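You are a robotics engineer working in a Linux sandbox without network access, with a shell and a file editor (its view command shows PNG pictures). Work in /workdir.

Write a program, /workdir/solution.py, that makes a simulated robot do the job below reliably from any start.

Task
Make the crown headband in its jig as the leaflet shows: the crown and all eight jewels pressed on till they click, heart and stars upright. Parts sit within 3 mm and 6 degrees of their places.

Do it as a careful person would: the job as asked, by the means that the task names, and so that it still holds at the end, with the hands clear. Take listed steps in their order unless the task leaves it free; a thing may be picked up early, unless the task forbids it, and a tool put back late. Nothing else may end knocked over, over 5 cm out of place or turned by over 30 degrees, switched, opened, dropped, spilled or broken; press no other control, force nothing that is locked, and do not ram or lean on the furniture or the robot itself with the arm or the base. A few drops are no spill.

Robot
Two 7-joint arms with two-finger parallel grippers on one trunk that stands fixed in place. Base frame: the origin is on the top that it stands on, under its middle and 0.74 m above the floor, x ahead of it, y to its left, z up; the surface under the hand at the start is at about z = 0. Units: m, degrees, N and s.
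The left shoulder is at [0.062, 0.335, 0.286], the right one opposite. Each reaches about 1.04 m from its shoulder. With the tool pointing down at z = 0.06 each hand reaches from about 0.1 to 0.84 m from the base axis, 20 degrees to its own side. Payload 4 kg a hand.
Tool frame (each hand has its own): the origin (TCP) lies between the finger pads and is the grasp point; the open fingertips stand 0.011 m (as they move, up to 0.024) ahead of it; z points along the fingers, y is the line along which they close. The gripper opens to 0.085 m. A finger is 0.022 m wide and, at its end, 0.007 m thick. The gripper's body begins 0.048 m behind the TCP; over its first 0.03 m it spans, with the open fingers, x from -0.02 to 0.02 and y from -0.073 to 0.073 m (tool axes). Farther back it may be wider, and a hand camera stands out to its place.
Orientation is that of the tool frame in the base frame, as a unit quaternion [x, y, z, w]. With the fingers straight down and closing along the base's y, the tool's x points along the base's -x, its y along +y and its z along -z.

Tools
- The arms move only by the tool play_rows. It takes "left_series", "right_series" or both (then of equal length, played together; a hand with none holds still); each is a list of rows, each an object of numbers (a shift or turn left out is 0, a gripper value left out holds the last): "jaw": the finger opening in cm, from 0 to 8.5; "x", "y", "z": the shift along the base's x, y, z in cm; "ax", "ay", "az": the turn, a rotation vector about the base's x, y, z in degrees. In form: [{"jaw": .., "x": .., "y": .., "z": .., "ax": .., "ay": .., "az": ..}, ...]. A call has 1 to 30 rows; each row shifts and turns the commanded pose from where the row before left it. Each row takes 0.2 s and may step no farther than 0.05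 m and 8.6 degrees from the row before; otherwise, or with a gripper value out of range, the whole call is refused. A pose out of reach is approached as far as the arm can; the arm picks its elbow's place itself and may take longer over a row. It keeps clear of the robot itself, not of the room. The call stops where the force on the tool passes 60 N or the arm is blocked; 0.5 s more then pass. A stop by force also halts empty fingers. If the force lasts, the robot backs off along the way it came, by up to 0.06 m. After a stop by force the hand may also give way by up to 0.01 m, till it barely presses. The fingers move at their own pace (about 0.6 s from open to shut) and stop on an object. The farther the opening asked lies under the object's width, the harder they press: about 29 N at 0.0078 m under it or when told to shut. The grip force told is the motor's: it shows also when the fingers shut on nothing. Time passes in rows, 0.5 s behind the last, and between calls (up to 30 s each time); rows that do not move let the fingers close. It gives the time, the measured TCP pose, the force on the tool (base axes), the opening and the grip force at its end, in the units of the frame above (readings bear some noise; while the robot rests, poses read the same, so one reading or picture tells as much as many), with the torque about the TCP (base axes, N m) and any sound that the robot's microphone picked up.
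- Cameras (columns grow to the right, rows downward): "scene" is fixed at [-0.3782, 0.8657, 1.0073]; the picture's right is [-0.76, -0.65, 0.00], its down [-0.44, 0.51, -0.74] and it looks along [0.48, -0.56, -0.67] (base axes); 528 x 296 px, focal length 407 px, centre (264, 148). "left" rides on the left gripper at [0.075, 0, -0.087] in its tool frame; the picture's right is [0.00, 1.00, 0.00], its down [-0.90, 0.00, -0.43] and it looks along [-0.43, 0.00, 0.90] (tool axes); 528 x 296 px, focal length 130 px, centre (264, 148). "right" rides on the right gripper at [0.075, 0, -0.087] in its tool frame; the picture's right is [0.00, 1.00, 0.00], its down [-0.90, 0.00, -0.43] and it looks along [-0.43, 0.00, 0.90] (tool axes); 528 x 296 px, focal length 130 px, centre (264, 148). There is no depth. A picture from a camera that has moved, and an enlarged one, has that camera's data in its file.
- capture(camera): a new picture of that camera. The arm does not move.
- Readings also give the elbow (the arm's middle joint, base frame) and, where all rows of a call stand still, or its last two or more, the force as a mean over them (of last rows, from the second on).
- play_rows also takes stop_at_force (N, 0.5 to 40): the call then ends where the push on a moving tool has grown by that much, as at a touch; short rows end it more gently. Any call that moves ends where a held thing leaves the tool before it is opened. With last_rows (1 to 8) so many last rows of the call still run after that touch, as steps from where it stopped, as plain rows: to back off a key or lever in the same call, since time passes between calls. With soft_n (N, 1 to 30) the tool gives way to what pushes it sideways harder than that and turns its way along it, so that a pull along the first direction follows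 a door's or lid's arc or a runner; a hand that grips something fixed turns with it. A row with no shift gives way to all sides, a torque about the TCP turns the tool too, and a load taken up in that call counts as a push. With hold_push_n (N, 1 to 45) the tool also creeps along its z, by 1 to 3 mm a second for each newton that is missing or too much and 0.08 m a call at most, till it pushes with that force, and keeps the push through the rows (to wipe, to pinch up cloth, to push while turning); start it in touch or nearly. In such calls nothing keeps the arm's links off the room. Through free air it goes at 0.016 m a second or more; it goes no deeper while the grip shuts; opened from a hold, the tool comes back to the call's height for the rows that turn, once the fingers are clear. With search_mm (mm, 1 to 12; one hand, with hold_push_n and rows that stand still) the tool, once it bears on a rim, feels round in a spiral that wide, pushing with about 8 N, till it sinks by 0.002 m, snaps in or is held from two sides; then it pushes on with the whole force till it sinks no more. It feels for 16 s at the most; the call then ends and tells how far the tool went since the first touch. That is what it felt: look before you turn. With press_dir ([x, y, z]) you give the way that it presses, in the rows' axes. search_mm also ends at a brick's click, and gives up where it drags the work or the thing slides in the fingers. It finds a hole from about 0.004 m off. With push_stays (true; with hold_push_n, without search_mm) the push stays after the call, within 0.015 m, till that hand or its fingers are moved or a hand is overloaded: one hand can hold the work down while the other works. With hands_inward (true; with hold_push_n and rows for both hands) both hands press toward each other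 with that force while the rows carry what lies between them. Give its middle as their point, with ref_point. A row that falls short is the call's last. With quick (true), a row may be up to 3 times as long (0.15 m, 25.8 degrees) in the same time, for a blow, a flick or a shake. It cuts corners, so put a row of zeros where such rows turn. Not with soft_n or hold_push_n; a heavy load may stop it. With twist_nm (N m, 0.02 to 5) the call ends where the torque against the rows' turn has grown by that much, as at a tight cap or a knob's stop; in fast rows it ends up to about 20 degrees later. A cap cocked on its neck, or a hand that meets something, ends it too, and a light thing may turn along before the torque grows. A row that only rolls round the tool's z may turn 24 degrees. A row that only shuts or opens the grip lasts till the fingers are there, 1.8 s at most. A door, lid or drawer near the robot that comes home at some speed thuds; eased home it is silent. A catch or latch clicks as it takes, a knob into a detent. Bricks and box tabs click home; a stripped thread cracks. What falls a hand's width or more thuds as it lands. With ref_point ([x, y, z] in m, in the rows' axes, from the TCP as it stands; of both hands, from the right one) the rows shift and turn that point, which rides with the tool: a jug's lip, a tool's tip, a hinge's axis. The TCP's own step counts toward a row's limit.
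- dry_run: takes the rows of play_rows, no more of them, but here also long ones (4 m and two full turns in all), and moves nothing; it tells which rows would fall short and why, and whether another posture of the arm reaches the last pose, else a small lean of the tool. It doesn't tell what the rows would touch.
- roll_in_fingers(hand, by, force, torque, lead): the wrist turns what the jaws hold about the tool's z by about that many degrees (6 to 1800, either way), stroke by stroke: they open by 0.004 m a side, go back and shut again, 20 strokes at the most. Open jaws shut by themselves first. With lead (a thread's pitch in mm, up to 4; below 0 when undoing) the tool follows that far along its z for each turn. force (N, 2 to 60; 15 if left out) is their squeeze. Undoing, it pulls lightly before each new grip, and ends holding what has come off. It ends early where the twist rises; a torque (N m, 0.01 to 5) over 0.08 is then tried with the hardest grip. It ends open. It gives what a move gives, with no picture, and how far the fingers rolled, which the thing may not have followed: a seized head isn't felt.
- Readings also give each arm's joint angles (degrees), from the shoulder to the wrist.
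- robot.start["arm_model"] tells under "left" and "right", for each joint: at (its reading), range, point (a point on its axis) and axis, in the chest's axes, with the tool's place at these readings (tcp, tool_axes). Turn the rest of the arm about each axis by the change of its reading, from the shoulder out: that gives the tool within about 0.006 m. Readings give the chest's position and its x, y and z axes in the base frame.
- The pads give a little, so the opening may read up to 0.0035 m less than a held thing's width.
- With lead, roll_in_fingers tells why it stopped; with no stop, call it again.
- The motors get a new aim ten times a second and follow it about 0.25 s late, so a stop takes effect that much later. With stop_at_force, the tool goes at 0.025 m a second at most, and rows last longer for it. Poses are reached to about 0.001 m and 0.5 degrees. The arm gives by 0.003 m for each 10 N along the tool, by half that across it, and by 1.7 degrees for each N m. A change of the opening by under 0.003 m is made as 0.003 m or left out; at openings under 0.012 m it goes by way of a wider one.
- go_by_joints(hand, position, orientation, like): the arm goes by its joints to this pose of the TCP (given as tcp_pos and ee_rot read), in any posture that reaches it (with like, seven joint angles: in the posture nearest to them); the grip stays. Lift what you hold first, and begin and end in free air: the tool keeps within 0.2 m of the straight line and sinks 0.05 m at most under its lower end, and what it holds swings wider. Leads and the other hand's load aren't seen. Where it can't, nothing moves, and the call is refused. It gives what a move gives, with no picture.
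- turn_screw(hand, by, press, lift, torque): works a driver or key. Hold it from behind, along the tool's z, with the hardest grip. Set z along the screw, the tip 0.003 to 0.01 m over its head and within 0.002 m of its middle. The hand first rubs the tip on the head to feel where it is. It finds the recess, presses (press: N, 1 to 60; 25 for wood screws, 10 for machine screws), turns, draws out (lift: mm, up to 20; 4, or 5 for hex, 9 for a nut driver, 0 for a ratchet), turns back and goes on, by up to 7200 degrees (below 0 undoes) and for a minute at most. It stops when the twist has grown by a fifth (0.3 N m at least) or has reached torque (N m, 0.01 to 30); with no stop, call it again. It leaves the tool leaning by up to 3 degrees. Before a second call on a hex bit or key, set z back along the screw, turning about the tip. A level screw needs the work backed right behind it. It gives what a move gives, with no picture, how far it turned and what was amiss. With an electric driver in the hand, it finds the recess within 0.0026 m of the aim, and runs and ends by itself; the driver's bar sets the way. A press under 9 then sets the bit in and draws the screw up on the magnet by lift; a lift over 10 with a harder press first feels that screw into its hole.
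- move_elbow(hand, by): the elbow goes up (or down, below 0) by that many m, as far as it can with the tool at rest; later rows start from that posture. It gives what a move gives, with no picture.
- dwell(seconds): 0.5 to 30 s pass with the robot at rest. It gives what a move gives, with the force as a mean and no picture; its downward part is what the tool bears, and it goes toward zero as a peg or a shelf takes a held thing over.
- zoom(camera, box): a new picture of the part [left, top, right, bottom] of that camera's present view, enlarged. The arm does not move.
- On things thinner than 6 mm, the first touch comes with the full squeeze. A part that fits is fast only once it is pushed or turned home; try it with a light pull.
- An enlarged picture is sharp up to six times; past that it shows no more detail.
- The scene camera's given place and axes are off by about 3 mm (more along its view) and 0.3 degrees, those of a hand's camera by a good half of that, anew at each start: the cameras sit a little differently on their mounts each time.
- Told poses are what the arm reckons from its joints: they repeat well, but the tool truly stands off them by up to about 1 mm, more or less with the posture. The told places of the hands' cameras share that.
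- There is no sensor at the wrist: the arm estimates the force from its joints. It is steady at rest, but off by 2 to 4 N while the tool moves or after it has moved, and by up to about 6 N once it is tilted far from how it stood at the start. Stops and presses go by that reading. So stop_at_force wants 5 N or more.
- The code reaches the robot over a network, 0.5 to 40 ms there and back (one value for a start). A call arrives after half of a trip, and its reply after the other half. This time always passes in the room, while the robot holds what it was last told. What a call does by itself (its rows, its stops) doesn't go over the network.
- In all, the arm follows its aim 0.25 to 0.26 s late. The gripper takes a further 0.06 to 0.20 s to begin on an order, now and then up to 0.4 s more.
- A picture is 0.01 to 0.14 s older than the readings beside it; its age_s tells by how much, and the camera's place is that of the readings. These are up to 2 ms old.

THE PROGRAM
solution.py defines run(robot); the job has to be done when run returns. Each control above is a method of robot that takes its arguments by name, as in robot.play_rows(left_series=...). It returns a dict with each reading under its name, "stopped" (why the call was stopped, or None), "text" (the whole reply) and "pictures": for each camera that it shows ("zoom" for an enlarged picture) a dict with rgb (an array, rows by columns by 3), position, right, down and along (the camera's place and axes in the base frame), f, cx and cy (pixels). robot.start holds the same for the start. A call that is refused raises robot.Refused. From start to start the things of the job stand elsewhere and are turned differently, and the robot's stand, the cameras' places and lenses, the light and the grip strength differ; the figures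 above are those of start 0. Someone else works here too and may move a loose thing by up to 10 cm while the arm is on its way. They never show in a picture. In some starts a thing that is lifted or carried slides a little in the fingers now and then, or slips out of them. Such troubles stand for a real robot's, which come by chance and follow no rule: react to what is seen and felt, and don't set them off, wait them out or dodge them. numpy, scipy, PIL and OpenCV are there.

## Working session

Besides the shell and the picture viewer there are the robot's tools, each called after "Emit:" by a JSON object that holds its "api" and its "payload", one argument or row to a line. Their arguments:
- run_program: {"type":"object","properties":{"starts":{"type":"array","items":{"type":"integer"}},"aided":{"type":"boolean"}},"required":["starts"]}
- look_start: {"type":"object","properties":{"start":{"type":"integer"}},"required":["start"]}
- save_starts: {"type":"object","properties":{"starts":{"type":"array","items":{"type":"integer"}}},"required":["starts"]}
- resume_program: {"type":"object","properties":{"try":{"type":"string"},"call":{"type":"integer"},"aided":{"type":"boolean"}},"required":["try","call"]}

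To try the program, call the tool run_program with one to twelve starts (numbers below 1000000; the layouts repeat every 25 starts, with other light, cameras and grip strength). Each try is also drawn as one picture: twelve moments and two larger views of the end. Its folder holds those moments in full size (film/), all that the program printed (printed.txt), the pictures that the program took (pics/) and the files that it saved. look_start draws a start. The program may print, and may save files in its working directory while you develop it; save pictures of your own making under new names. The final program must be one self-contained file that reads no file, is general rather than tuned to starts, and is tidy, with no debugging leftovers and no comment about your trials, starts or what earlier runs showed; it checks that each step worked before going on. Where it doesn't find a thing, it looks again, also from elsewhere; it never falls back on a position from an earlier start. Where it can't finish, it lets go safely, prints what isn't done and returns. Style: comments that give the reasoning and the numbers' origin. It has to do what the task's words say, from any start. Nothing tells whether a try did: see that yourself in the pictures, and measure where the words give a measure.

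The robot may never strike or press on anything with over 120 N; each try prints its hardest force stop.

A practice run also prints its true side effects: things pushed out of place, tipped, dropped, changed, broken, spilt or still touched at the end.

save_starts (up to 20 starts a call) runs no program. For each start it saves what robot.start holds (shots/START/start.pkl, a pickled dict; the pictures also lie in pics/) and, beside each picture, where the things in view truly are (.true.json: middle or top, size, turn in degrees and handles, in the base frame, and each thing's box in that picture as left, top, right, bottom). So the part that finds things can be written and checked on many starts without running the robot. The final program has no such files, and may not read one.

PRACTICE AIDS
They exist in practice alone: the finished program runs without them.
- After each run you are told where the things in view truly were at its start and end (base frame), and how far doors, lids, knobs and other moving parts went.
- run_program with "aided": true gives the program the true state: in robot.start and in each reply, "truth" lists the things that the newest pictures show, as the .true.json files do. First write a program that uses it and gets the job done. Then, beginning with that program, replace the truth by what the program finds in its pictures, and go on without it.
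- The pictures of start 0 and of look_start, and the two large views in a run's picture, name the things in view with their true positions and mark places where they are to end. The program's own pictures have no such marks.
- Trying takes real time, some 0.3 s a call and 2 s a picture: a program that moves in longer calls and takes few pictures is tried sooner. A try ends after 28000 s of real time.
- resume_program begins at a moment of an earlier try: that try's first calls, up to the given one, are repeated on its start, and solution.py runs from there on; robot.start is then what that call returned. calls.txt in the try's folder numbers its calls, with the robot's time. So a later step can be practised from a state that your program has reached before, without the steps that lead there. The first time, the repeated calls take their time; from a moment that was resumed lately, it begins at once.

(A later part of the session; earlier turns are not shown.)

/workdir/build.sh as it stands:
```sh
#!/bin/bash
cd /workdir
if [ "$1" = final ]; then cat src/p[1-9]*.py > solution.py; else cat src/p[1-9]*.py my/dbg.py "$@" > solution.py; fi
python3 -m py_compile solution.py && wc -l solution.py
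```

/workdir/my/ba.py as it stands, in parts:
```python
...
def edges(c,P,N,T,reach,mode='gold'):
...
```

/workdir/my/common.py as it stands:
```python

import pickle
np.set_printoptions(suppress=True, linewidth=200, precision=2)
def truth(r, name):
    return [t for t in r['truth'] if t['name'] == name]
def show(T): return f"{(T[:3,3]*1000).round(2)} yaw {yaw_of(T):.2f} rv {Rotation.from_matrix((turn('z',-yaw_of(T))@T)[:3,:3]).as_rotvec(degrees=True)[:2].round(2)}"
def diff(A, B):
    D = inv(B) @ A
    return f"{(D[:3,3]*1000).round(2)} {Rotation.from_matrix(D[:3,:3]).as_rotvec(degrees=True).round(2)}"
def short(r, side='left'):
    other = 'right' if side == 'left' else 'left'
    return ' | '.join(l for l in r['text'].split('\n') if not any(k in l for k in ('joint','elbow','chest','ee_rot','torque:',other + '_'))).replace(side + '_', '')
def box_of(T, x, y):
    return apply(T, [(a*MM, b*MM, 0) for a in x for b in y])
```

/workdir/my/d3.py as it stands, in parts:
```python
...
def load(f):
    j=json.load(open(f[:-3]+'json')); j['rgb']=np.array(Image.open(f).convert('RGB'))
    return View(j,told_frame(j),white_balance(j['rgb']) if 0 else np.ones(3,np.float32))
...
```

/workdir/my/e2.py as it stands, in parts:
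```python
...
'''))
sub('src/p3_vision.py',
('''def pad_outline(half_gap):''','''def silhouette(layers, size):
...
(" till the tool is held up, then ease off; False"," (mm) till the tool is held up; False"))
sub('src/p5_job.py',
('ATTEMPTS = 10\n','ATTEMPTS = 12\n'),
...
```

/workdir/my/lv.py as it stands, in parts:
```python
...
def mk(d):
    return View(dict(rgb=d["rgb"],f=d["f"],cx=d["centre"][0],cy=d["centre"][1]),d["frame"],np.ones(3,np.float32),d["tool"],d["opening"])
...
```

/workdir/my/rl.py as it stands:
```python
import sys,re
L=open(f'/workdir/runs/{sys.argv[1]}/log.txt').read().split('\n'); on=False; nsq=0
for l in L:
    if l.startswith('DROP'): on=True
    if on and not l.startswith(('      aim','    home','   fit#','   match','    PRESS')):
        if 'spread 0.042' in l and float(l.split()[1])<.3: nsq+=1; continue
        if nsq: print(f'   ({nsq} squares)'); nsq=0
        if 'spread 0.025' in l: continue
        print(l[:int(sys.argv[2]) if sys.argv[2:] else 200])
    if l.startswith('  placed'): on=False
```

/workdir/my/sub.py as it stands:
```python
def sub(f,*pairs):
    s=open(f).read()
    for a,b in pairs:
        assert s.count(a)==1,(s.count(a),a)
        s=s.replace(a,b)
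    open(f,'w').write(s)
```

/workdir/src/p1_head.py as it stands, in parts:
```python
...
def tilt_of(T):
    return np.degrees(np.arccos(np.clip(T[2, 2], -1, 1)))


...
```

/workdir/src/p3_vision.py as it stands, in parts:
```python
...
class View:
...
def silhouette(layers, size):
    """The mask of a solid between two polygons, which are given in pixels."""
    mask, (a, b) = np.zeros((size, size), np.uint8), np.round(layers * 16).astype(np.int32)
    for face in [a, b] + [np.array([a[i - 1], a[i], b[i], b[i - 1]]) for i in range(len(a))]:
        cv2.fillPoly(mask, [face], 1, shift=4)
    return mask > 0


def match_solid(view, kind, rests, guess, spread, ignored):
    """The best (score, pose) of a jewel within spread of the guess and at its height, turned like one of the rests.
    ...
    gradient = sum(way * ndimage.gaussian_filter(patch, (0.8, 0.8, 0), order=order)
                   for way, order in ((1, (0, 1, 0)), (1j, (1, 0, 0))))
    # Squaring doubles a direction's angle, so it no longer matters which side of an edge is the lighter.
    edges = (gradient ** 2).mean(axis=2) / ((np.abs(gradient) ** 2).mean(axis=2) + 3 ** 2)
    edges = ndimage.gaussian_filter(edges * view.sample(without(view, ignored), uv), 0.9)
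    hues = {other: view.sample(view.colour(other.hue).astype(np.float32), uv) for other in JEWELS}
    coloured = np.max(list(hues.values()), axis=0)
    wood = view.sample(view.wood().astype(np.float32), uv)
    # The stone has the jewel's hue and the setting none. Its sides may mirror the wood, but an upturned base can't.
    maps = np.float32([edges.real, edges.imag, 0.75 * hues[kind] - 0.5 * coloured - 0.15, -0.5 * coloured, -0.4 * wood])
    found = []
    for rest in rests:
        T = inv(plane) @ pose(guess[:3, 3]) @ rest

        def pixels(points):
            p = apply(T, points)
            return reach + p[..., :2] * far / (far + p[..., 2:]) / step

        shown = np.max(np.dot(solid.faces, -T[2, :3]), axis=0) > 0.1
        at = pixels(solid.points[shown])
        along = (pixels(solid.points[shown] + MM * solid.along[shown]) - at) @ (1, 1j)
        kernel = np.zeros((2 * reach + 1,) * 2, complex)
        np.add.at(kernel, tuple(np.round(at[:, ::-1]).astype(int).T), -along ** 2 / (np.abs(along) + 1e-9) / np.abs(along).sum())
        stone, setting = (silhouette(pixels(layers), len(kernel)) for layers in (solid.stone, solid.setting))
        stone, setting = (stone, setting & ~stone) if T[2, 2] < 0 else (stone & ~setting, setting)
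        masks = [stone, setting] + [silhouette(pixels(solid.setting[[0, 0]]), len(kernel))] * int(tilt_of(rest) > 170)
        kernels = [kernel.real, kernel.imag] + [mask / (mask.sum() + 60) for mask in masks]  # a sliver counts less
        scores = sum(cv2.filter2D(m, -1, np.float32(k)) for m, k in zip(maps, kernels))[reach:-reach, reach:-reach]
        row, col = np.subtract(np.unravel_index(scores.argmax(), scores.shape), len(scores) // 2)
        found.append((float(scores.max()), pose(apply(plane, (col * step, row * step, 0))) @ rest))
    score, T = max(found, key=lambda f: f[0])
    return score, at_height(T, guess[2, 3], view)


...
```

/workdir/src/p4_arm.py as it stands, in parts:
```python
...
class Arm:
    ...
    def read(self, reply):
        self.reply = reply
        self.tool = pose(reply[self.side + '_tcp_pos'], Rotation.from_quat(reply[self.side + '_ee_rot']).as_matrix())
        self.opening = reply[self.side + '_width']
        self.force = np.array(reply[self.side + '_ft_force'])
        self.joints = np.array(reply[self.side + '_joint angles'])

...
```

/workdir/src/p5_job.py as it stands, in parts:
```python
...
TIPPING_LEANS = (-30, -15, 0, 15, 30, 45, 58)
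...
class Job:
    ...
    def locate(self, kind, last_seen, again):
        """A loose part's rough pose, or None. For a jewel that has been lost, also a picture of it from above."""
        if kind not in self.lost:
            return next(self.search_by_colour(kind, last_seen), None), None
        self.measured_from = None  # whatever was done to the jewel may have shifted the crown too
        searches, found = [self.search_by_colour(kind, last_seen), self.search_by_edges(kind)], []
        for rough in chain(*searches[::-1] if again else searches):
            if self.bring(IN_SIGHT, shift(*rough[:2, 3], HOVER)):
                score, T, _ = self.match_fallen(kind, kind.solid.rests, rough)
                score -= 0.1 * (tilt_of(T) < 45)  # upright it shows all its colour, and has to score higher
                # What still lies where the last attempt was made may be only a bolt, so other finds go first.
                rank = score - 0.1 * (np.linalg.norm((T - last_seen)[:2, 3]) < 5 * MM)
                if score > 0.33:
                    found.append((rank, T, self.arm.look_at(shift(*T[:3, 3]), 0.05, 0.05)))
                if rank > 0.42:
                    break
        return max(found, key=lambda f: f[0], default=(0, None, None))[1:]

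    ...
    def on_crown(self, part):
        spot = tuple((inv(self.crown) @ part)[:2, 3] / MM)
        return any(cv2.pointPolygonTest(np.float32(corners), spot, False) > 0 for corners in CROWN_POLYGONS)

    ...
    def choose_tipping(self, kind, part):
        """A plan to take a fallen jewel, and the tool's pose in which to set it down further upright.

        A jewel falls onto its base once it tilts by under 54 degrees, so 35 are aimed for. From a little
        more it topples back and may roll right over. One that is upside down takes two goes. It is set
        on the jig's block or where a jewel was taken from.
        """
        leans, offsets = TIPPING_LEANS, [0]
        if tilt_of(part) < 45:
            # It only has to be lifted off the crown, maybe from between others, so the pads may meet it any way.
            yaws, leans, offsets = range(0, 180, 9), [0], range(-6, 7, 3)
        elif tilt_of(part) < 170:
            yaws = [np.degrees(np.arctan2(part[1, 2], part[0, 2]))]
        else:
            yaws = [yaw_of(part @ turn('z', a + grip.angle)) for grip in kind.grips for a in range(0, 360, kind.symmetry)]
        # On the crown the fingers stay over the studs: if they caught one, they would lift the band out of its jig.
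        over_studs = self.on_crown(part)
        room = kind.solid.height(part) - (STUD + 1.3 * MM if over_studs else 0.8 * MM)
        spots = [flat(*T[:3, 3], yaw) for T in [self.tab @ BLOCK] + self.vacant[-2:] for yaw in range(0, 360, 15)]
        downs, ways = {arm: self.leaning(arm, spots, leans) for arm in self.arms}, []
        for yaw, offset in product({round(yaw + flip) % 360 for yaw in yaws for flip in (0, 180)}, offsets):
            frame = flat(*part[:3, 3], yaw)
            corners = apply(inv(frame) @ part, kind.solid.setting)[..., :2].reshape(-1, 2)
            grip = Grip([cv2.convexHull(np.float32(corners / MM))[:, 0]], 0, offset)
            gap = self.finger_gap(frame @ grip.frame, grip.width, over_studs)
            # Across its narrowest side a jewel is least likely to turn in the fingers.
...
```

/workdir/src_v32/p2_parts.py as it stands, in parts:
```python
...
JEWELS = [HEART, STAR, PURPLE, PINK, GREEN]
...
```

```bash
cd /workdir; cat my/drop3.py; cat my/dbg.py; cat my/rs.sh; cat my/d5.py; ls runs | tail -20
```

```text
# ---- practice harness: let jewels fall from the fingers during the carry ----
RNG = [None]; DROPPED = set()
_travel = Job.travel
def truth_of(job, kind):
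    out = []
    for side in ('left', 'right'):
        r = job.robot.capture(camera=side); tr = r.get('truth', []); tr = tr['things'] if isinstance(tr, dict) else tr
        out += [(tuple(t['centre']), t['tilt']) for t in tr if kind.name in t['name']]
    return sorted(set(out))
def travel(self, arm, goal, hand=HAND_BALLS):
    if RNG[0] is None: RNG[0] = np.random.default_rng(int(self.robot.start['pictures']['left']['rgb'].sum()) % 100000 + SEED)
    rng, plan = RNG[0], self.holding
    if plan and plan.kind is not CROWN and plan.spin is not None and len(self.done) not in DROPPED:
        DROPPED.add(len(self.done))
        if rng.uniform() < PDROP or not self.done:
            T = arm.aim.copy(); T[:2, 3] += rng.uniform(0.93, 1.0) * (goal - T)[:2, 3]; T[2, 3] += rng.uniform(0, 0.01)
            T[:3, :3] = goal[:3, :3]
            _travel(self, arm, T, hand)
            arm.play([{'jaw': 4.0, 'x': float(rng.uniform(-.4, .4)), 'y': float(rng.uniform(-.4, .4))}] * 2); arm.aim = arm.tool
            arm.grip(plan.shut); P('DROP at', show(arm.tool), truth_of(self, plan.kind))
            raise Trouble('the hand was stopped on its way')
    return _travel(self, arm, goal, hand)
Job.travel = travel
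_tip = Job.tip_up
def tip_up(self, kind, *a):
    P('  TRUTH before', truth_of(self, kind))
    try: return _tip(self, kind, *a)
    finally: P('  TRUTH after', truth_of(self, kind))
Job.tip_up = tip_up
_drag = Job.drag
def drag(self, *a):
    try: return _drag(self, *a)
    finally: P('  TRUTH after drag', truth_of(self, KIND[0]))
Job.drag = drag
KIND = [None]; _att = Job.attach
def attach(self, kind, place):
    KIND[0] = kind; return _att(self, kind, place)
Job.attach = attach
SEED, PDROP = 0, 0.5

# ---- debugging wrappers (not part of the final program) ----
import pickle, sys, time
np.set_printoptions(suppress=True, linewidth=200, precision=2)
NOISE = ('left_', 'right_', 'chest', 't:', 'left joints', 'right joints', 'head pan', 'hardest press', 'stops so far')
LOG = open('log.txt', 'w'); FITS = []
def P(*a): print(*a, file=LOG, flush=True)
def show(T): return f"{(T[:3,3]*1000).round(1)} yaw {yaw_of(T):.1f} tilt {min(tilt_of(T),180-tilt_of(T)):.1f}"
def diff(A, B):
    D = inv(B) @ A
    return f"{(D[:3,3]*1000).round(2)} {Rotation.from_matrix(D[:3,:3]).as_rotvec(degrees=True).round(2)}"
def slim(v): return dict(rgb=(v.rgb.clip(0, 255) + .5).astype(np.uint8), frame=v.frame, tool=v.tool, opening=v.opening, f=v.f, centre=v.centre)
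_fit = fit_part
def fit_part(views, kind, guess, reach, leeway, *a):
    T, q = _fit(views, kind, guess, reach, leeway, *a); who = sys._getframe(1).f_code.co_name
    P(f'   fit#{len(FITS)} {who} {kind.name[:6]} n={len(views)} q={q:.2f} d={diff(T, guess)} | {show(T)}')
    for v in views:
        if not hasattr(v, 'slim'): v.slim = slim(v)
    FITS.append((who, kind.name, [v.slim for v in views], guess, reach, leeway, T, q))
    return T, q
_match = match_part
def match_part(view, kind, guess, spread, *a):
    s, T = _match(view, kind, guess, spread, *a); P(f'   match {s:.2f} {show(T)}'); return s, T
_play = Arm.play
def play(self, rows, **o):
    ok = _play(self, rows, **o); t = self.reply['text']
    who = sys._getframe(2).f_code.co_name
    if who == 'press': P(f'      aim {self.aim[2,3]*1000:.1f} at {(self.tool[:3,3]*1000).round(1)} F {self.force} w {self.opening*1000:.1f}', 'SNAP' if 'heard' in t else '')
    extra = [l for l in t.split('\n') if not l.startswith(NOISE) and 'heard: snap' != l.strip()]
    if extra or (who != 'press' and 'heard' in t): P('   !!', who, self.reply['t'], [l[:150] for l in t.split('\n') if not l.startswith(NOISE)])
    return ok
Arm.play = play
def _wrap(name, fmt):
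    f = getattr(Job, name)
    def g(self, *a, **k):
        try: r = f(self, *a, **k)
        except Exception as e:
            if name in ('pick', 'place', 'locate', 'survey', 'let_go', 'inspect', 'tip_up'): P(' TROUBLE', name, repr(e)[:200], f"t={self.arm.reply['t']}")
            raise
        P(fmt(self, r, *a)); return r
    setattr(Job, name, g)
_wrap('survey', lambda s, r: f'survey leaflet {show(s.leaflet)} tab {show(s.tab)} mounts {[diff(a.mount, CAMERA) for a in s.arms]}')
_wrap('locate', lambda s, r, k, *a: f'== {k.name} t={s.arm.reply["t"]} {None if r[0] is None else show(r[0])} {f"TILT {tilt_of(r[0]):.0f}" if r[1] else ""}')
_wo = way_out
def way_out(view, kind, part, room):
    w = _wo(view, kind, part, room); P(f'  way#{len(FITS)} room {room*1000:.0f}', None if w is None else (w[:2, 3] * 1000).round())
    FITS.append(('way', kind.name, [slim(view)], part, room, None, w, 0)); return w
_wrap('drag', lambda s, r, *a: f'  dragged t={s.arm.reply["t"]}')
_td = Arm.touch_down
def touch_down(self, *a):
    f = self.force[2]; r = _td(self, *a); P(f'   touch {r} tips {lowest_corner(self.tool, self.opening)*1000:.1f} F {self.force[2]-f:.1f}'); return r
Arm.touch_down = touch_down
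_wrap('choose_tipping', lambda s, r, *a: f'  tipping {r[0].arm.side} w {r[0].grip.width*1000:.1f} take {show(r[0].part @ r[0].hold)} down {show(r[1])}')
_wrap('tip_up', lambda s, r, *a: f'  tipped part {show(s.plan.part)} held {s.plan.held_at*1000:.1f} t={s.arm.reply["t"]}')
_ms = match_solid
def match_solid(view, kind, rests, guess, spread, *a):
    s, T = _ms(view, kind, rests, guess, spread, *a); P(f'   solid#{len(FITS)} {s:.2f} {(T[:3,3]*1000).round(1)} tilt {tilt_of(T):.0f} spread {spread}')
    FITS.append(('solid', kind.name, [slim(view)], guess, spread, a, T, s)); return s, T
_wrap('choose', lambda s, r, *a: f'  plan {r.arm.side} across {r.kind.grips.index(r.grip)} tool {show(r.part @ r.hold)} spin {yaw_of(r.spin):.0f} gap {[round(s.room.clearance(r.arm.body(T, r.arm.joints_for(T))) * 1000) for T in (r.part @ r.hold, a[2] @ r.spin @ r.hold)]}')
_wrap('measure_tab', lambda s, r, *a: f'  tab {show(s.tab)}')
_wrap('pick', lambda s, r, *a: f'  picked w {r.arm.opening*1000:.1f}/{r.grip.width*1000:.1f} grip {r.arm.reply[r.arm.side + "_grip_force"]}')
_wrap('place', lambda s, r, *a: f'  placed t={s.arm.reply["t"]}')
_wrap('let_go', lambda s, r, *a: f'  let go')
_swing = Arm.swing_to
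def swing_to(self, goal, *a):
    go = self.robot.go_by_joints
    def spy(**k):
        r = go(**k)
        if r['stopped'] or 'heard' in r['text']: P('   !! swing', r['t'], r[self.side + '_tcp_pos'], [l[:150] for l in r['text'].split('\n') if not l.startswith(NOISE)])
        return r
    class R:
        def __getattr__(s, n): return spy if n == 'go_by_joints' else getattr(real, n)
    real, self.robot = self.robot, R()
    if a[1:]: P("   halved", a[1])
    try: return _swing(self, goal, *a)
    finally: self.robot = real
Arm.swing_to = swing_to
_press = Job.press
_line = Job.line_up; HOME = [None]
def line_up(arm, home):
    HOME[0] = home; return _line(arm, home)
def press(arm, aim, *a):
    home = HOME[0] if HOME[0] is not None else arm.tool; HOME[0] = None
    P(f'    home {(home[:3,3]*1000).round(1)} q {arm.joints}'); r = _press(arm, aim, *a); P(f'    PRESS {arm.clicked} {((arm.tool-home)[:3,3]*1000).round(1)}'); return r
Job.press = staticmethod(press); Job.line_up = staticmethod(line_up)
_feel = Job.feel_height
def feel_height(plan, view):
    z = plan.part[2, 3]; _feel(plan, view); P(f'   felt {plan.part[2,3]*1000:.1f} (seen {z*1000:.1f}) tool over goal {(plan.arm.tool - plan.part @ plan.hold)[2,3]*1000:.1f}')
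Job.feel_height = staticmethod(feel_height)
_run = run
def run(robot):
    try: _run(robot)
    finally: pickle.dump(FITS, open('fits.pkl', 'wb'))
cd /workdir; for r in "$@"; do echo "=== $r"; python3 my/rl.py $r 150 | grep -v "spread 0.042\|squares)\|TRUTH before\|let go\|  plan \|picked\|felt\|solid#\|TROUBLE place Trouble('the hand was st" | sed 's/  */ /g; s/ round jewel//; s/yaw [-0-9.]* tilt [0-9.]* TILT/TILT/' ; done
exec(open('/workdir/my/lv.py').read())
K={k.name:k for k in JEWELS}
F=pickle.load(open(f'/workdir/runs/{sys.argv[1]}/fits.pkl','rb')); ims=[]
for i in map(int,sys.argv[2:]):
    who,name,vs,guess,spread,a,T,s=F[i]; v=mk(vs[-1]); im=v.rgb.clip(0,255).astype(np.uint8).copy()
    if who=='solid':
        so=K[name].solid; pts=so.points[np.max(np.dot(so.faces,unit(apply(inv(T),v.eye))),axis=0)>0.1][::2]
    else: pts=(K.get(name) or CROWN).outline.points[::2]
    for p in v.project(apply(T,pts)): cv2.circle(im,(int(round((p[0]-.5)*16)),int(round((p[1]-.5)*16))),8,(255,255,0),-1,cv2.LINE_AA,4)
    im=im[:,84:444].copy(); cv2.putText(im,f'{i} {s:.2f} t{tilt_of(T):.0f}',(3,15),0,.5,(255,255,0)); ims.append(im)
put('a.png',ims,3)
033_start128
033_start129
033_start130
033_start131
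033_start132
033_start133
033_start134
033_start135
033_start136
033_start137
033_start138
033_start139
034_start13
034_start18
034_start6
034_start7
035_start13
035_start18
035_start6
035_start7
```

```bash
cd /workdir; bash my/rs.sh 035_start13 | tail -70 | cut -c1-220; grep "solid#" runs/035_start13/log.txt | tail -40
```

```text
 tipping left w 21.1 take [ 370.2 -479.2 30. ] yaw -42.0 tilt 45.0 down [ 217.4 -292.9 31.1] yaw -0.0 tilt 30.0
 touch True tips 3.4 F 4.3
 touch True tips 17.7 F 4.1
 tipped part [ 376.1 -483.5 11.2] yaw 138.0 tilt 0.0 held 21.8 t=654.8
 TRUTH after [((0.204, -0.299, 0.026), 90)]
== red heart t=660.0 [ 206.6 -294.6 12.3] TILT 90
 way#192 room 26 [18. 18.]
 touch True tips 39.5 F 3.7
 dragged t=686.2
 TRUTH after drag [((0.224, -0.292, 0.024), 0)]
== red heart t=688.4 [ 223.4 -290.7 24. ] TILT 0
 touch True tips 17.9 F 4.1
 placed t=733.8
DROP at [ 250.3 -235.7 90.4] yaw -12.7 tilt 9.0 [((0.243, -0.229, 0.033), 0), ((0.41, -0.542, 0.01), 0)]
== blue star t=780.2 [ 244.1 -230.3 36. ] TILT 0
 tipping left w 20.4 take [ 243.8 -231.3 60.9] yaw -18.0 tilt 0.0 down [ 202.1 -292.6 42.9] yaw -30.0 tilt 0.0
 touch True tips 23.0 F 3.6
 tipped part [ 242.6 -229.8 31.5] yaw 162.0 tilt 0.0 held 20.7 t=818.4
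 TRUTH after [((0.203, -0.291, 0.024), 0), ((0.41, -0.542, 0.01), 0)]
== blue star t=822.9 [ 203.3 -292.3 24. ] TILT 0
 way#245 room 24 None
 touch True tips 17.9 F 2.6
 placed t=863.1
DROP at [ 293.2 -210.2 87.2] yaw 6.7 tilt 0.5 [((0.303, -0.223, 0.026), 180)]
== purple t=955.3 [ 304.1 -222.2 24. ] TILT 0
 way#299 room 21 None
 TROUBLE pick Trouble('the purple is no longer where it was seen') t=964.1
== purple t=968.3 [ 303.7 -222.4 24. ] TILT 0
 way#310 room 21 None
 TROUBLE pick Trouble('the purple is no longer where it was seen') t=985.6
== purple t=998.0 [ 304.6 -224.1 24. ] TILT 0
 way#331 room 21 None
 TROUBLE pick Trouble('the purple is no longer where it was seen') t=1007.0
== purple t=1018.9 [ 304.4 -224.2 24. ] TILT 0
 way#352 room 21 None
 TROUBLE pick Trouble('the purple is no longer where it was seen') t=1036.2
== purple t=1040.6 [ 302.9 -222.8 24. ] TILT 0
 way#363 room 21 None
 TROUBLE pick Trouble('the purple is no longer where it was seen') t=1049.5
== purple t=1053.9 [ 302.6 -223. 24. ] TILT 0
 way#374 room 21 None
 TROUBLE pick Trouble('the purple is no longer where it was seen') t=1070.1
== purple t=1082.7 [ 304.5 -224.5 24. ] TILT 0
 way#395 room 21 None
 TROUBLE pick Trouble('the purple is no longer where it was seen') t=1092.2
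== purple t=1104.7 [ 304.8 -224.4 24. ] TILT 0
 way#416 room 21 None
 TROUBLE pick Trouble('the purple is no longer where it was seen') t=1122.3
== purple t=1126.7 [ 303. -222.7 24. ] TILT 0
 way#427 room 21 None
 TROUBLE pick Trouble('the purple is no longer where it was seen') t=1135.7
== purple t=1140.2 [ 302.6 -222.9 24. ] TILT 0
 way#438 room 21 None
 TROUBLE pick Trouble('the purple is no longer where it was seen') t=1156.7
== purple t=1169.5 [ 304.6 -224. 24. ] TILT 0
 way#459 room 21 None
 TROUBLE pick Trouble('the purple is no longer where it was seen') t=1179.1
== purple t=1191.8 [ 304.6 -224.1 24. ] TILT 0
 way#480 room 21 None
 TROUBLE pick Trouble('the purple is no longer where it was seen') t=1209.1
== purple t=1213.5 [ 302.8 -222.4 24. ] TILT 0
 way#491 room 21 None
 TROUBLE pick Trouble('the purple is no longer where it was seen') t=1222.7
== purple t=1227.1 [ 302.7 -223. 24. ] TILT 0
 way#502 room 21 None
 TROUBLE pick Trouble('the purple is no longer where it was seen') t=1243.7
== purple t=1256.1 [ 304.8 -224.4 24. ] TILT 0
 way#523 room 21 None
 TROUBLE pick Trouble('the purple is no longer where it was seen') t=1266.0

   solid#474 0.56 [ 306.2 -225.2   12.3] tilt 0 spread 0.007
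   solid#475 0.46 [ 305.6 -225.    12.3] tilt 180 spread 0.007
   solid#476 0.67 [ 304.6 -224.1   24. ] tilt 0 spread 0.007
   solid#477 0.55 [ 304.4 -223.7   24. ] tilt 180 spread 0.007
   solid#478 0.55 [ 303.5 -222.2   36. ] tilt 0 spread 0.007
   solid#479 0.46 [ 303.3 -221.8   36. ] tilt 180 spread 0.007
   solid#483 0.56 [ 303.6 -221.7   12.3] tilt 0 spread 0.025
   solid#484 0.54 [ 302.6 -223.2   12.3] tilt 180 spread 0.025
   solid#485 0.57 [ 302.3 -222.    12.3] tilt 0 spread 0.007
   solid#486 0.57 [ 302.7 -222.7   12.3] tilt 180 spread 0.007
   solid#487 0.78 [ 302.8 -222.4   24. ] tilt 0 spread 0.007
   solid#488 0.65 [ 302.6 -223.    24. ] tilt 180 spread 0.007
   solid#489 0.64 [ 302.8 -223.2   36. ] tilt 0 spread 0.007
   solid#490 0.55 [ 302.8 -223.2   36. ] tilt 180 spread 0.007
   solid#494 0.53 [ 303.6 -221.7   12.3] tilt 0 spread 0.025
   solid#495 0.50 [ 303.6 -221.7   12.3] tilt 180 spread 0.025
   solid#496 0.56 [ 303.3 -222.8   12.3] tilt 0 spread 0.007
   solid#497 0.52 [ 302.6 -223.2   12.3] tilt 180 spread 0.007
   solid#498 0.78 [ 302.7 -223.    24. ] tilt 0 spread 0.007
   solid#499 0.61 [ 302.7 -223.    24. ] tilt 180 spread 0.007
   solid#500 0.63 [ 302.8 -223.7   36. ] tilt 0 spread 0.007
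   solid#501 0.54 [ 302.6 -223.3   36. ] tilt 180 spread 0.007
   solid#505 0.56 [ 307.9 -227.4   12.3] tilt 0 spread 0.025
   solid#506 0.39 [ 307.7 -227.1   12.3] tilt 180 spread 0.025
   solid#507 0.49 [ 307.6 -227.6   12.3] tilt 0 spread 0.007
   solid#508 0.38 [ 307.4 -227.3   12.3] tilt 180 spread 0.007
   solid#509 0.49 [ 304.9 -224.4   24. ] tilt 0 spread 0.007
   solid#510 0.41 [ 304.9 -224.4   24. ] tilt 180 spread 0.007
   solid#511 0.43 [ 302.9 -221.5   36. ] tilt 0 spread 0.007
   solid#512 0.33 [ 302.9 -221.5   36. ] tilt 180 spread 0.007
   solid#513 0.69 [ 306.  -225.7   12.3] tilt 0 spread 0.042
   solid#514 0.59 [ 306.  -225.7   12.3] tilt 180 spread 0.042
   solid#515 0.57 [ 305.3 -226.1   12.3] tilt 0 spread 0.025
   solid#516 0.50 [ 305.2 -225.2   12.3] tilt 180 spread 0.025
   solid#517 0.60 [ 306.  -225.8   12.3] tilt 0 spread 0.007
   solid#518 0.52 [ 305.8 -225.4   12.3] tilt 180 spread 0.007
   solid#519 0.66 [ 304.8 -224.4   24. ] tilt 0 spread 0.007
   solid#520 0.56 [ 304.6 -224.    24. ] tilt 180 spread 0.007
   solid#521 0.55 [ 303.7 -222.4   36. ] tilt 0 spread 0.007
   solid#522 0.47 [ 303.5 -222.1   36. ] tilt 180 spread 0.007
```

```bash
cd /workdir; bash my/rs.sh 035_start7 | tail -30 | cut -c1-220; grep "solid#" runs/035_start7/log.txt | tail -10
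```

```text
 TROUBLE tip_up Trouble('neither arm can take the fallen pink') t=589.8
 TRUTH after [((0.286, -0.253, 0.033), 180), ((0.354, -0.528, 0.01), 0)]
== pink t=605.1 [ 287.6 -253.5 24. ] TILT 180
 TROUBLE tip_up Trouble('neither arm can take the fallen pink') t=605.1
 TRUTH after [((0.286, -0.253, 0.033), 180), ((0.354, -0.528, 0.01), 0)]
== pink t=620.4 [ 288.3 -254.7 12.3] TILT 180
 TROUBLE tip_up Trouble('neither arm can take the fallen pink') t=620.4
 TRUTH after [((0.286, -0.253, 0.033), 180), ((0.354, -0.528, 0.01), 0)]
== pink t=635.6 [ 287.6 -253.6 24. ] TILT 180
 TROUBLE tip_up Trouble('neither arm can take the fallen pink') t=635.6
 TRUTH after [((0.286, -0.253, 0.033), 180), ((0.354, -0.528, 0.01), 0)]
== pink t=650.9 [ 288.2 -255.2 12.3] TILT 180
 TROUBLE tip_up Trouble('neither arm can take the fallen pink') t=650.9
 TRUTH after [((0.286, -0.253, 0.033), 180), ((0.354, -0.528, 0.01), 0)]
== pink t=666.2 [ 288.3 -254.7 12.3] TILT 180
 TROUBLE tip_up Trouble('neither arm can take the fallen pink') t=666.2
 TRUTH after [((0.286, -0.253, 0.033), 180), ((0.354, -0.528, 0.01), 0)]
== pink t=681.4 [ 288.2 -255.2 12.3] TILT 180
 TROUBLE tip_up Trouble('neither arm can take the fallen pink') t=681.4
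 TRUTH after [((0.286, -0.253, 0.033), 180), ((0.354, -0.528, 0.01), 0)]
== pink t=697.1 [ 287.6 -253.6 24. ] TILT 180
 TROUBLE tip_up Trouble('neither arm can take the fallen pink') t=697.1
 TRUTH after [((0.286, -0.253, 0.033), 180), ((0.354, -0.528, 0.01), 0)]
== pink t=712.8 [ 288.2 -255.2 12.3] TILT 180
 TROUBLE tip_up Trouble('neither arm can take the fallen pink') t=712.8
 TRUTH after [((0.286, -0.253, 0.033), 180), ((0.354, -0.528, 0.01), 0)]
== pink t=728.5 [ 287.8 -254. 24. ] TILT 180
 TROUBLE tip_up Trouble('neither arm can take the fallen pink') t=728.5
 TRUTH after [((0.286, -0.253, 0.033), 180), ((0.354, -0.528, 0.01), 0)]

   solid#418 0.32 [ 287.7 -256.9   12.3] tilt 0 spread 0.042
   solid#419 0.37 [ 287.2 -257.6   12.3] tilt 180 spread 0.042
   solid#420 0.47 [ 288.  -254.9   12.3] tilt 0 spread 0.025
   solid#421 0.59 [ 288.2 -255.2   12.3] tilt 180 spread 0.025
   solid#422 0.50 [ 288.  -254.9   12.3] tilt 0 spread 0.007
   solid#423 0.64 [ 288.2 -255.2   12.3] tilt 180 spread 0.007
   solid#424 0.50 [ 287.8 -254.    24. ] tilt 0 spread 0.007
   solid#425 0.65 [ 287.8 -254.    24. ] tilt 180 spread 0.007
   solid#426 0.48 [ 287.3 -252.3   36. ] tilt 0 spread 0.007
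   solid#427 0.60 [ 287.  -252.5   36. ] tilt 180 spread 0.007
```

```bash
cd /workdir; python3 my/d5.py 035_start13 476 487 488 498 499 519; cp pics/a.png pics/a1.png; python3 my/d5.py 035_start7 424 425 423
```

```text
(no output)
```

View /workdir/pics/a1.png

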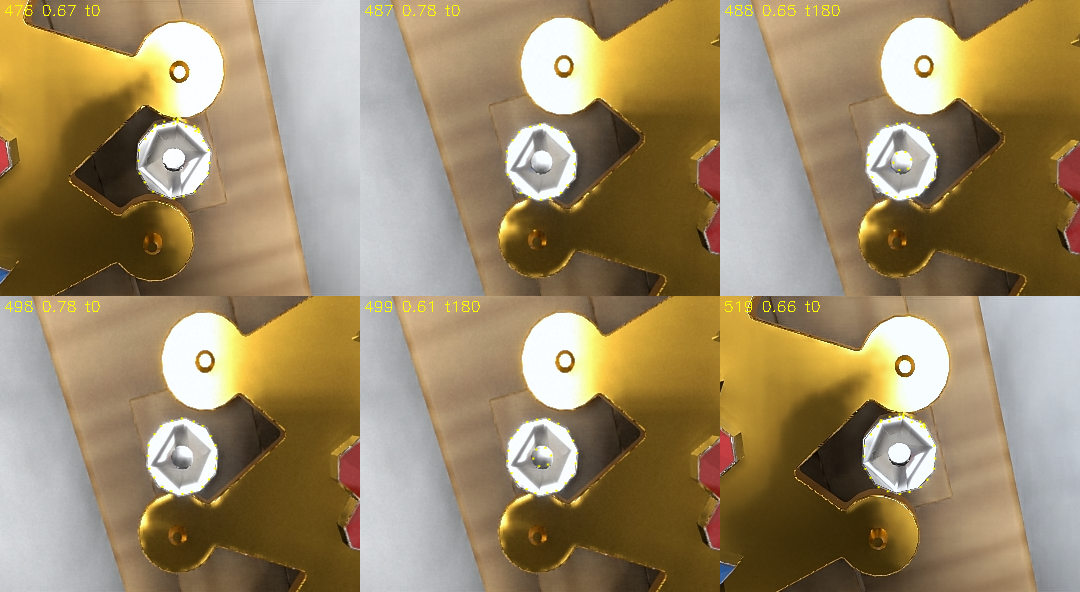

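View /workdir/pics/a.png

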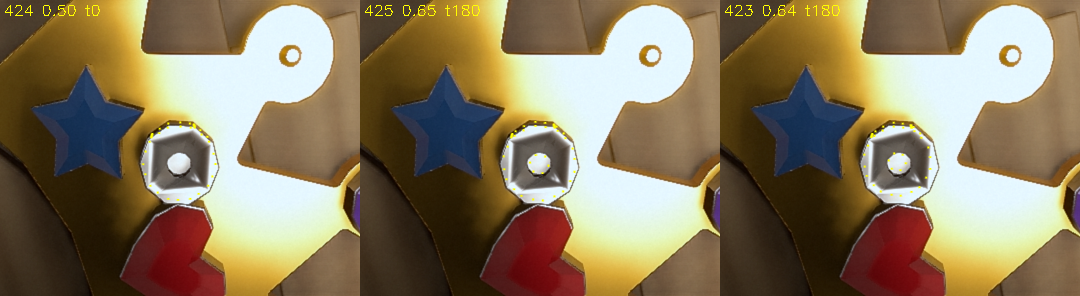

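```bash
cd /workdir; cp -r src src_v35; cat > /tmp/e1.py <<'EOF'
import sys; sys.path.insert(0,'my')
from sub import sub
sub('src/p3_vision.py',
("""    # The stone has the jewel's hue and the setting none. Its sides may mirror the wood, but an upturned base can't.
    maps = np.float32([edges.real, edges.imag, 0.75 * hues[kind] - 0.5 * coloured - 0.15, -0.5 * coloured, -0.4 * wood])
    found = []
""","""    found = []
"""),
("""        masks = [stone, setting] + [silhouette(pixels(solid.setting[[0, 0]]), len(kernel))] * int(tilt_of(rest) > 170)
        kernels = [kernel.real, kernel.imag] + [mask / (mask.sum() + 60) for mask in masks]  # a sliver counts less
        scores = sum(cv2.filter2D(m, -1, np.float32(k)) for m, k in zip(maps, kernels))[reach:-reach, reach:-reach]
""","""        # The stone has the jewel's hue and the setting none. Upright, only that hue tells it from an upturned one.
        # The setting's sides may mirror the wood, but an upturned base can't.
        areas = [(0.75 * hues[kind] - 0.5 * coloured - 0.15 - 0.4 * (1 - hues[kind]) * (tilt_of(rest) < 10), stone),
                 (-0.5 * coloured, setting)]
        if tilt_of(rest) > 170:
            areas.append((-0.4 * wood, silhouette(pixels(solid.setting[[0, 0]]), len(kernel))))
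        terms = [(edges.real, kernel.real), (edges.imag, kernel.imag)]
        terms += [(image, mask / (mask.sum() + 60)) for image, mask in areas]  # a sliver counts less
        scores = sum(cv2.filter2D(np.float32(image), -1, np.float32(k)) for image, k in terms)[reach:-reach, reach:-reach]
"""))
sub('src/p5_job.py',
("""                score -= 0.1 * (tilt_of(T) < 45)  # upright it shows all its colour, and has to score higher
""",""),
("""        leans, offsets = TIPPING_LEANS, [0]
        if tilt_of(part) < 45:
            # It only has to be lifted off the crown, maybe from between others, so the pads may meet it any way.
""","""        leans, offsets, over_studs = TIPPING_LEANS, [0], self.on_crown(part)
        if over_studs:
            # It is first only lifted off the crown, maybe from between others, so the pads may meet it any way.
"""),
("""        over_studs = self.on_crown(part)
        room =""","""        room ="""))
EOF
python3 /tmp/e1.py; cat my/lv.py; cat my/h2.py | head -60
```

```text
import glob,pickle,sys
exec(''.join(open(f).read() for f in sorted(glob.glob('/workdir/src/p[1234]*.py'))))
exec(open('/workdir/my/common.py').read())
from PIL import Image
def mk(d):
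    return View(dict(rgb=d["rgb"],f=d["f"],cx=d["centre"][0],cy=d["centre"][1]),d["frame"],np.ones(3,np.float32),d["tool"],d["opening"])
def mk0(d):
    v=View.__new__(View); v.__dict__.update(d); v.rgb=v.rgb.astype(np.float32); return v
def rect(v,T,w,h,res,grid=10,marks=None):
    nx,ny=int(w/res),int(h/res)
    X,Y=np.meshgrid((np.arange(nx)+.5-nx/2)*res,-(np.arange(ny)+.5-ny/2)*res)
    P=apply(T,np.dstack([X,Y,0*X])*MM)
    uv=(v.project(P)-.5).astype(np.float32)
    im=cv2.remap(v.rgb,uv[...,0],uv[...,1],cv2.INTER_CUBIC).clip(0,255).astype(np.uint8)
    if grid:
        ov=im.copy()
        for k in range(-30,31):
            x=int(round(nx/2+k*grid/res)); y=int(round(ny/2-k*grid/res))
            cv2.line(ov,(x,0),(x,ny),(0,255,255),1); cv2.line(ov,(0,y),(nx,y),(0,255,255),1)
            cv2.putText(ov,str(k*grid),(x+1,10),0,0.35,(255,255,255)); cv2.putText(ov,str(k*grid),(0,y-1),0,0.35,(255,255,255))
        im=cv2.addWeighted(im,0.7,ov,0.3,0)
    if marks is not None:
        for p in marks: cv2.circle(im,(int(round((nx/2+p[0]/res-.5)*16)),int(round((ny/2-p[1]/res-.5)*16))),12,(0,255,0),-1,cv2.LINE_AA,4)
    return im
def put(name,ims,cols):
    h=max(i.shape[0] for i in ims); w=max(i.shape[1] for i in ims)
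    M=np.zeros((h*((len(ims)+cols-1)//cols),w*cols,3),np.uint8)
    for k,i in enumerate(ims): M[h*(k//cols):h*(k//cols)+i.shape[0],w*(k%cols):w*(k%cols)+i.shape[1]]=i
    Image.fromarray(M).save('/workdir/pics/'+name)
def draw(v,T,outline,col=(0,255,0)):
    im=v.rgb.clip(0,255).astype(np.uint8).copy()
    for p in v.project(apply(T,outline.points))[::2]:
        if np.abs(p).max()<2000: cv2.circle(im,(int(round((p[0]-.5)*16)),int(round((p[1]-.5)*16))),10,col,-1,cv2.LINE_AA,4)
    return im
exec(open('/workdir/my/h.py').read().split("def sim(")[0])
Job.clutter=staticmethod(lambda *a:0)
def sim(n,rng):
    global STAT; STAT={}
    r=R(); r.start=pickle.load(open(f'/workdir/shots/{n}/start.pkl','rb')); j=Job(r); T=truth(n)
    j.tab=true_tab(n); j.leaflet=true_leaf(n); j.room=Room(j.tab,j.leaflet,j.arms); j.crown=j.tab@CROWN_SEAT
    for a in j.arms: a.move(shift(.275,np.copysign(.17,a.shoulder[1]),HIGH)@DOWN)
    tray=tp(T['jewel tray'][0]) if 'jewel tray' in T else flat(.161,-.143,0,-85)
    offs=[(0,0),(-.05,.05),(.05,-.05),(0,.05),(.05,0),(-.05,0),(.05,.05),(-.05,-.05)]; out=[]
    for k,(kind,xy) in enumerate(STEPS):
        j.vacant.append(tray@shift(*offs[k],TRAY_Z))
        u=rng.uniform(0,.6); p=j.vacant[-1][:2,3]*(1-u)+u*j.tab[:2,3]+rng.normal(0,.03,2)
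        rests=[X for X in kind.solid.rests if tilt_of(X)>45]; tl=rng.choice(sorted({round(tilt_of(X)) for X in rests}))
        rests=[X for X in rests if abs(tilt_of(X)-tl)<1]; X=rests[rng.integers(len(rests))]
        part=shift(*p,kind.solid.height(X))@X; t0=time.time()
        o=f"{kind.name[:2]}{tl}"
        try:
          for step in range(6):
            plan,down=j.choose_tipping(kind,part); a=plan.arm; take=plan.part@plan.hold
            after=down@inv(take)@part
            j.take_over(a,[take,down]); j.travel(a,raised(take,.05)); a.move(take); a.move(raised(a.aim,CARRY_Z+.01)); j.travel(a,raised(down,CARRY_Z),plan.hand()); a.move(raised(down,CARRY_Z))
            t=tilt_of(after); o+=f">{t:.0f}{a.side[0]}{'B' if distance(after,j.tab@BLOCK)<.03 else ''}"+"*"*int(abs(a.joints[4])>80)
            if t<50: break
            t2=90 if t<107 else 141 if (t<155 and kind.symmetry==36) else 180
            ax=unit(np.cross([0,0,1],after[:3,2])); part=after.copy(); part[:3,:3]=Rotation.from_rotvec(ax*np.radians(t2-t)).as_matrix()@after[:3,:3]; part[2,3]=(.018 if distance(part,j.tab@BLOCK)<.03 else .004)+kind.solid.height(part)
          else: o='!!'+o
          out.append(o)
        except Trouble as e: out.append('!'+o+str(e)[:5])
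    print(n,*out,{k:round(float(v),3) for k,v in STAT.items()},f'{time.time()-t0:.1f}s',flush=True)
seed=int(sys.argv[1])
for n in (map(int,sys.argv[2:]) if sys.argv[2:] else range(25)): sim(n,np.random.default_rng(seed*100+n))
```

```bash
cd /workdir; cat > my/t20.py <<'EOF'
exec(open('/workdir/my/lv.py').read())
K={k.name:k for k in JEWELS}
for run in sorted(glob.glob('/workdir/runs/03[1245]_start*')):
    try: F=pickle.load(open(run+'/fits.pkl','rb'))
    except Exception: continue
    out=[]
    for i,(who,name,vs,guess,spread,a,T,s) in enumerate(F):
        if who=='solid' and tilt_of(T)<10 and s>0.55 and (spread>0.03 or abs(guess[2,3]-0.024)<1e-3):
            k=K[name]; v=mk(vs[-1]); s2,T2=match_solid(v,k,[R for R in k.solid.rests if tilt_of(R)<10],guess,spread,*a)
            out.append(f"{name[:2]}{'W' if spread>.03 else ''} {s:.2f}>{s2:.2f}")
            if len(out)>12: break
    print(run[-12:],*out,sep=' | ',flush=True)
EOF
OMP_NUM_THREADS=1 python3 my/t20.py
```

```text
/032_start12 | re 0.65>0.57 | bl 0.63>0.62 | bl 0.55>0.50
/032_start13 | pi 0.69>0.64 | gr 0.55>0.48 | gr 0.61>0.56 | gr 0.68>0.62
/032_start20
s/032_start5 | bl 0.76>0.73 | bl 0.60>0.56 | pu 0.69>0.62 | pi 0.63>0.57 | pi 0.72>0.67 | grW 0.65>0.62 | gr 0.66>0.60 | gr 0.64>0.57
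/034_start13 | re 0.69>0.64 | bl 0.72>0.72 | bl 0.71>0.71 | bl 0.70>0.69 | bl 0.71>0.71 | bl 0.71>0.70 | bl 0.70>0.70 | bl 0.70>0.69 | bl 0.71>0.70 | bl 0.70>0.69 | bl 0.70>0.69 | bl 0.71>0.71 | bl 0.70>0.69
/034_start18 | re 0.71>0.70
s/034_start6 | re 0.59>0.58 | re 0.63>0.61 | bl 0.78>0.74 | bl 0.67>0.65 | pi 0.62>0.56 | pi 0.63>0.58 | pi 0.64>0.59
s/034_start7 | re 0.66>0.65 | bl 0.62>0.59 | bl 0.81>0.79 | pi 0.68>0.62
/035_start13 | re 0.56>0.17 | reW 0.57>0.18 | re 0.77>0.38 | re 0.63>0.25 | re 0.71>0.71 | bl 0.65>0.65 | bl 0.55>0.55 | bl 0.81>0.80 | pu 0.77>0.39 | pu 0.77>0.39 | puW 0.69>0.32 | pu 0.68>0.30 | puW 0.68>0.30
/035_start18 | re 0.66>0.66 | bl 0.58>0.58 | bl 0.75>0.74 | bl 0.57>0.53 | pu 0.57>0.19 | puW 0.71>0.33 | pu 0.59>0.21 | puW 0.68>0.30 | pu 0.67>0.29 | puW 0.68>0.30 | pu 0.66>0.28 | puW 0.68>0.30 | pu 0.57>0.19
s/035_start6 | re 0.58>0.57 | re 0.74>0.71 | bl 0.80>0.77 | bl 0.61>0.59 | bl 0.61>0.59 | bl 0.73>0.72 | piW 0.70>0.70 | pi 0.63>0.57 | piW 0.68>0.64 | pi 0.64>0.57 | pi 0.67>0.60 | gr 0.67>0.66 | gr 0.82>0.81
s/035_start7 | re 0.68>0.67 | blW 0.64>0.62 | bl 0.73>0.71 | bl 0.76>0.74 | bl 0.57>0.52
```

```bash
cd /workdir; ./build.sh my/drop3.py
```

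```text
1829 solution.py
```

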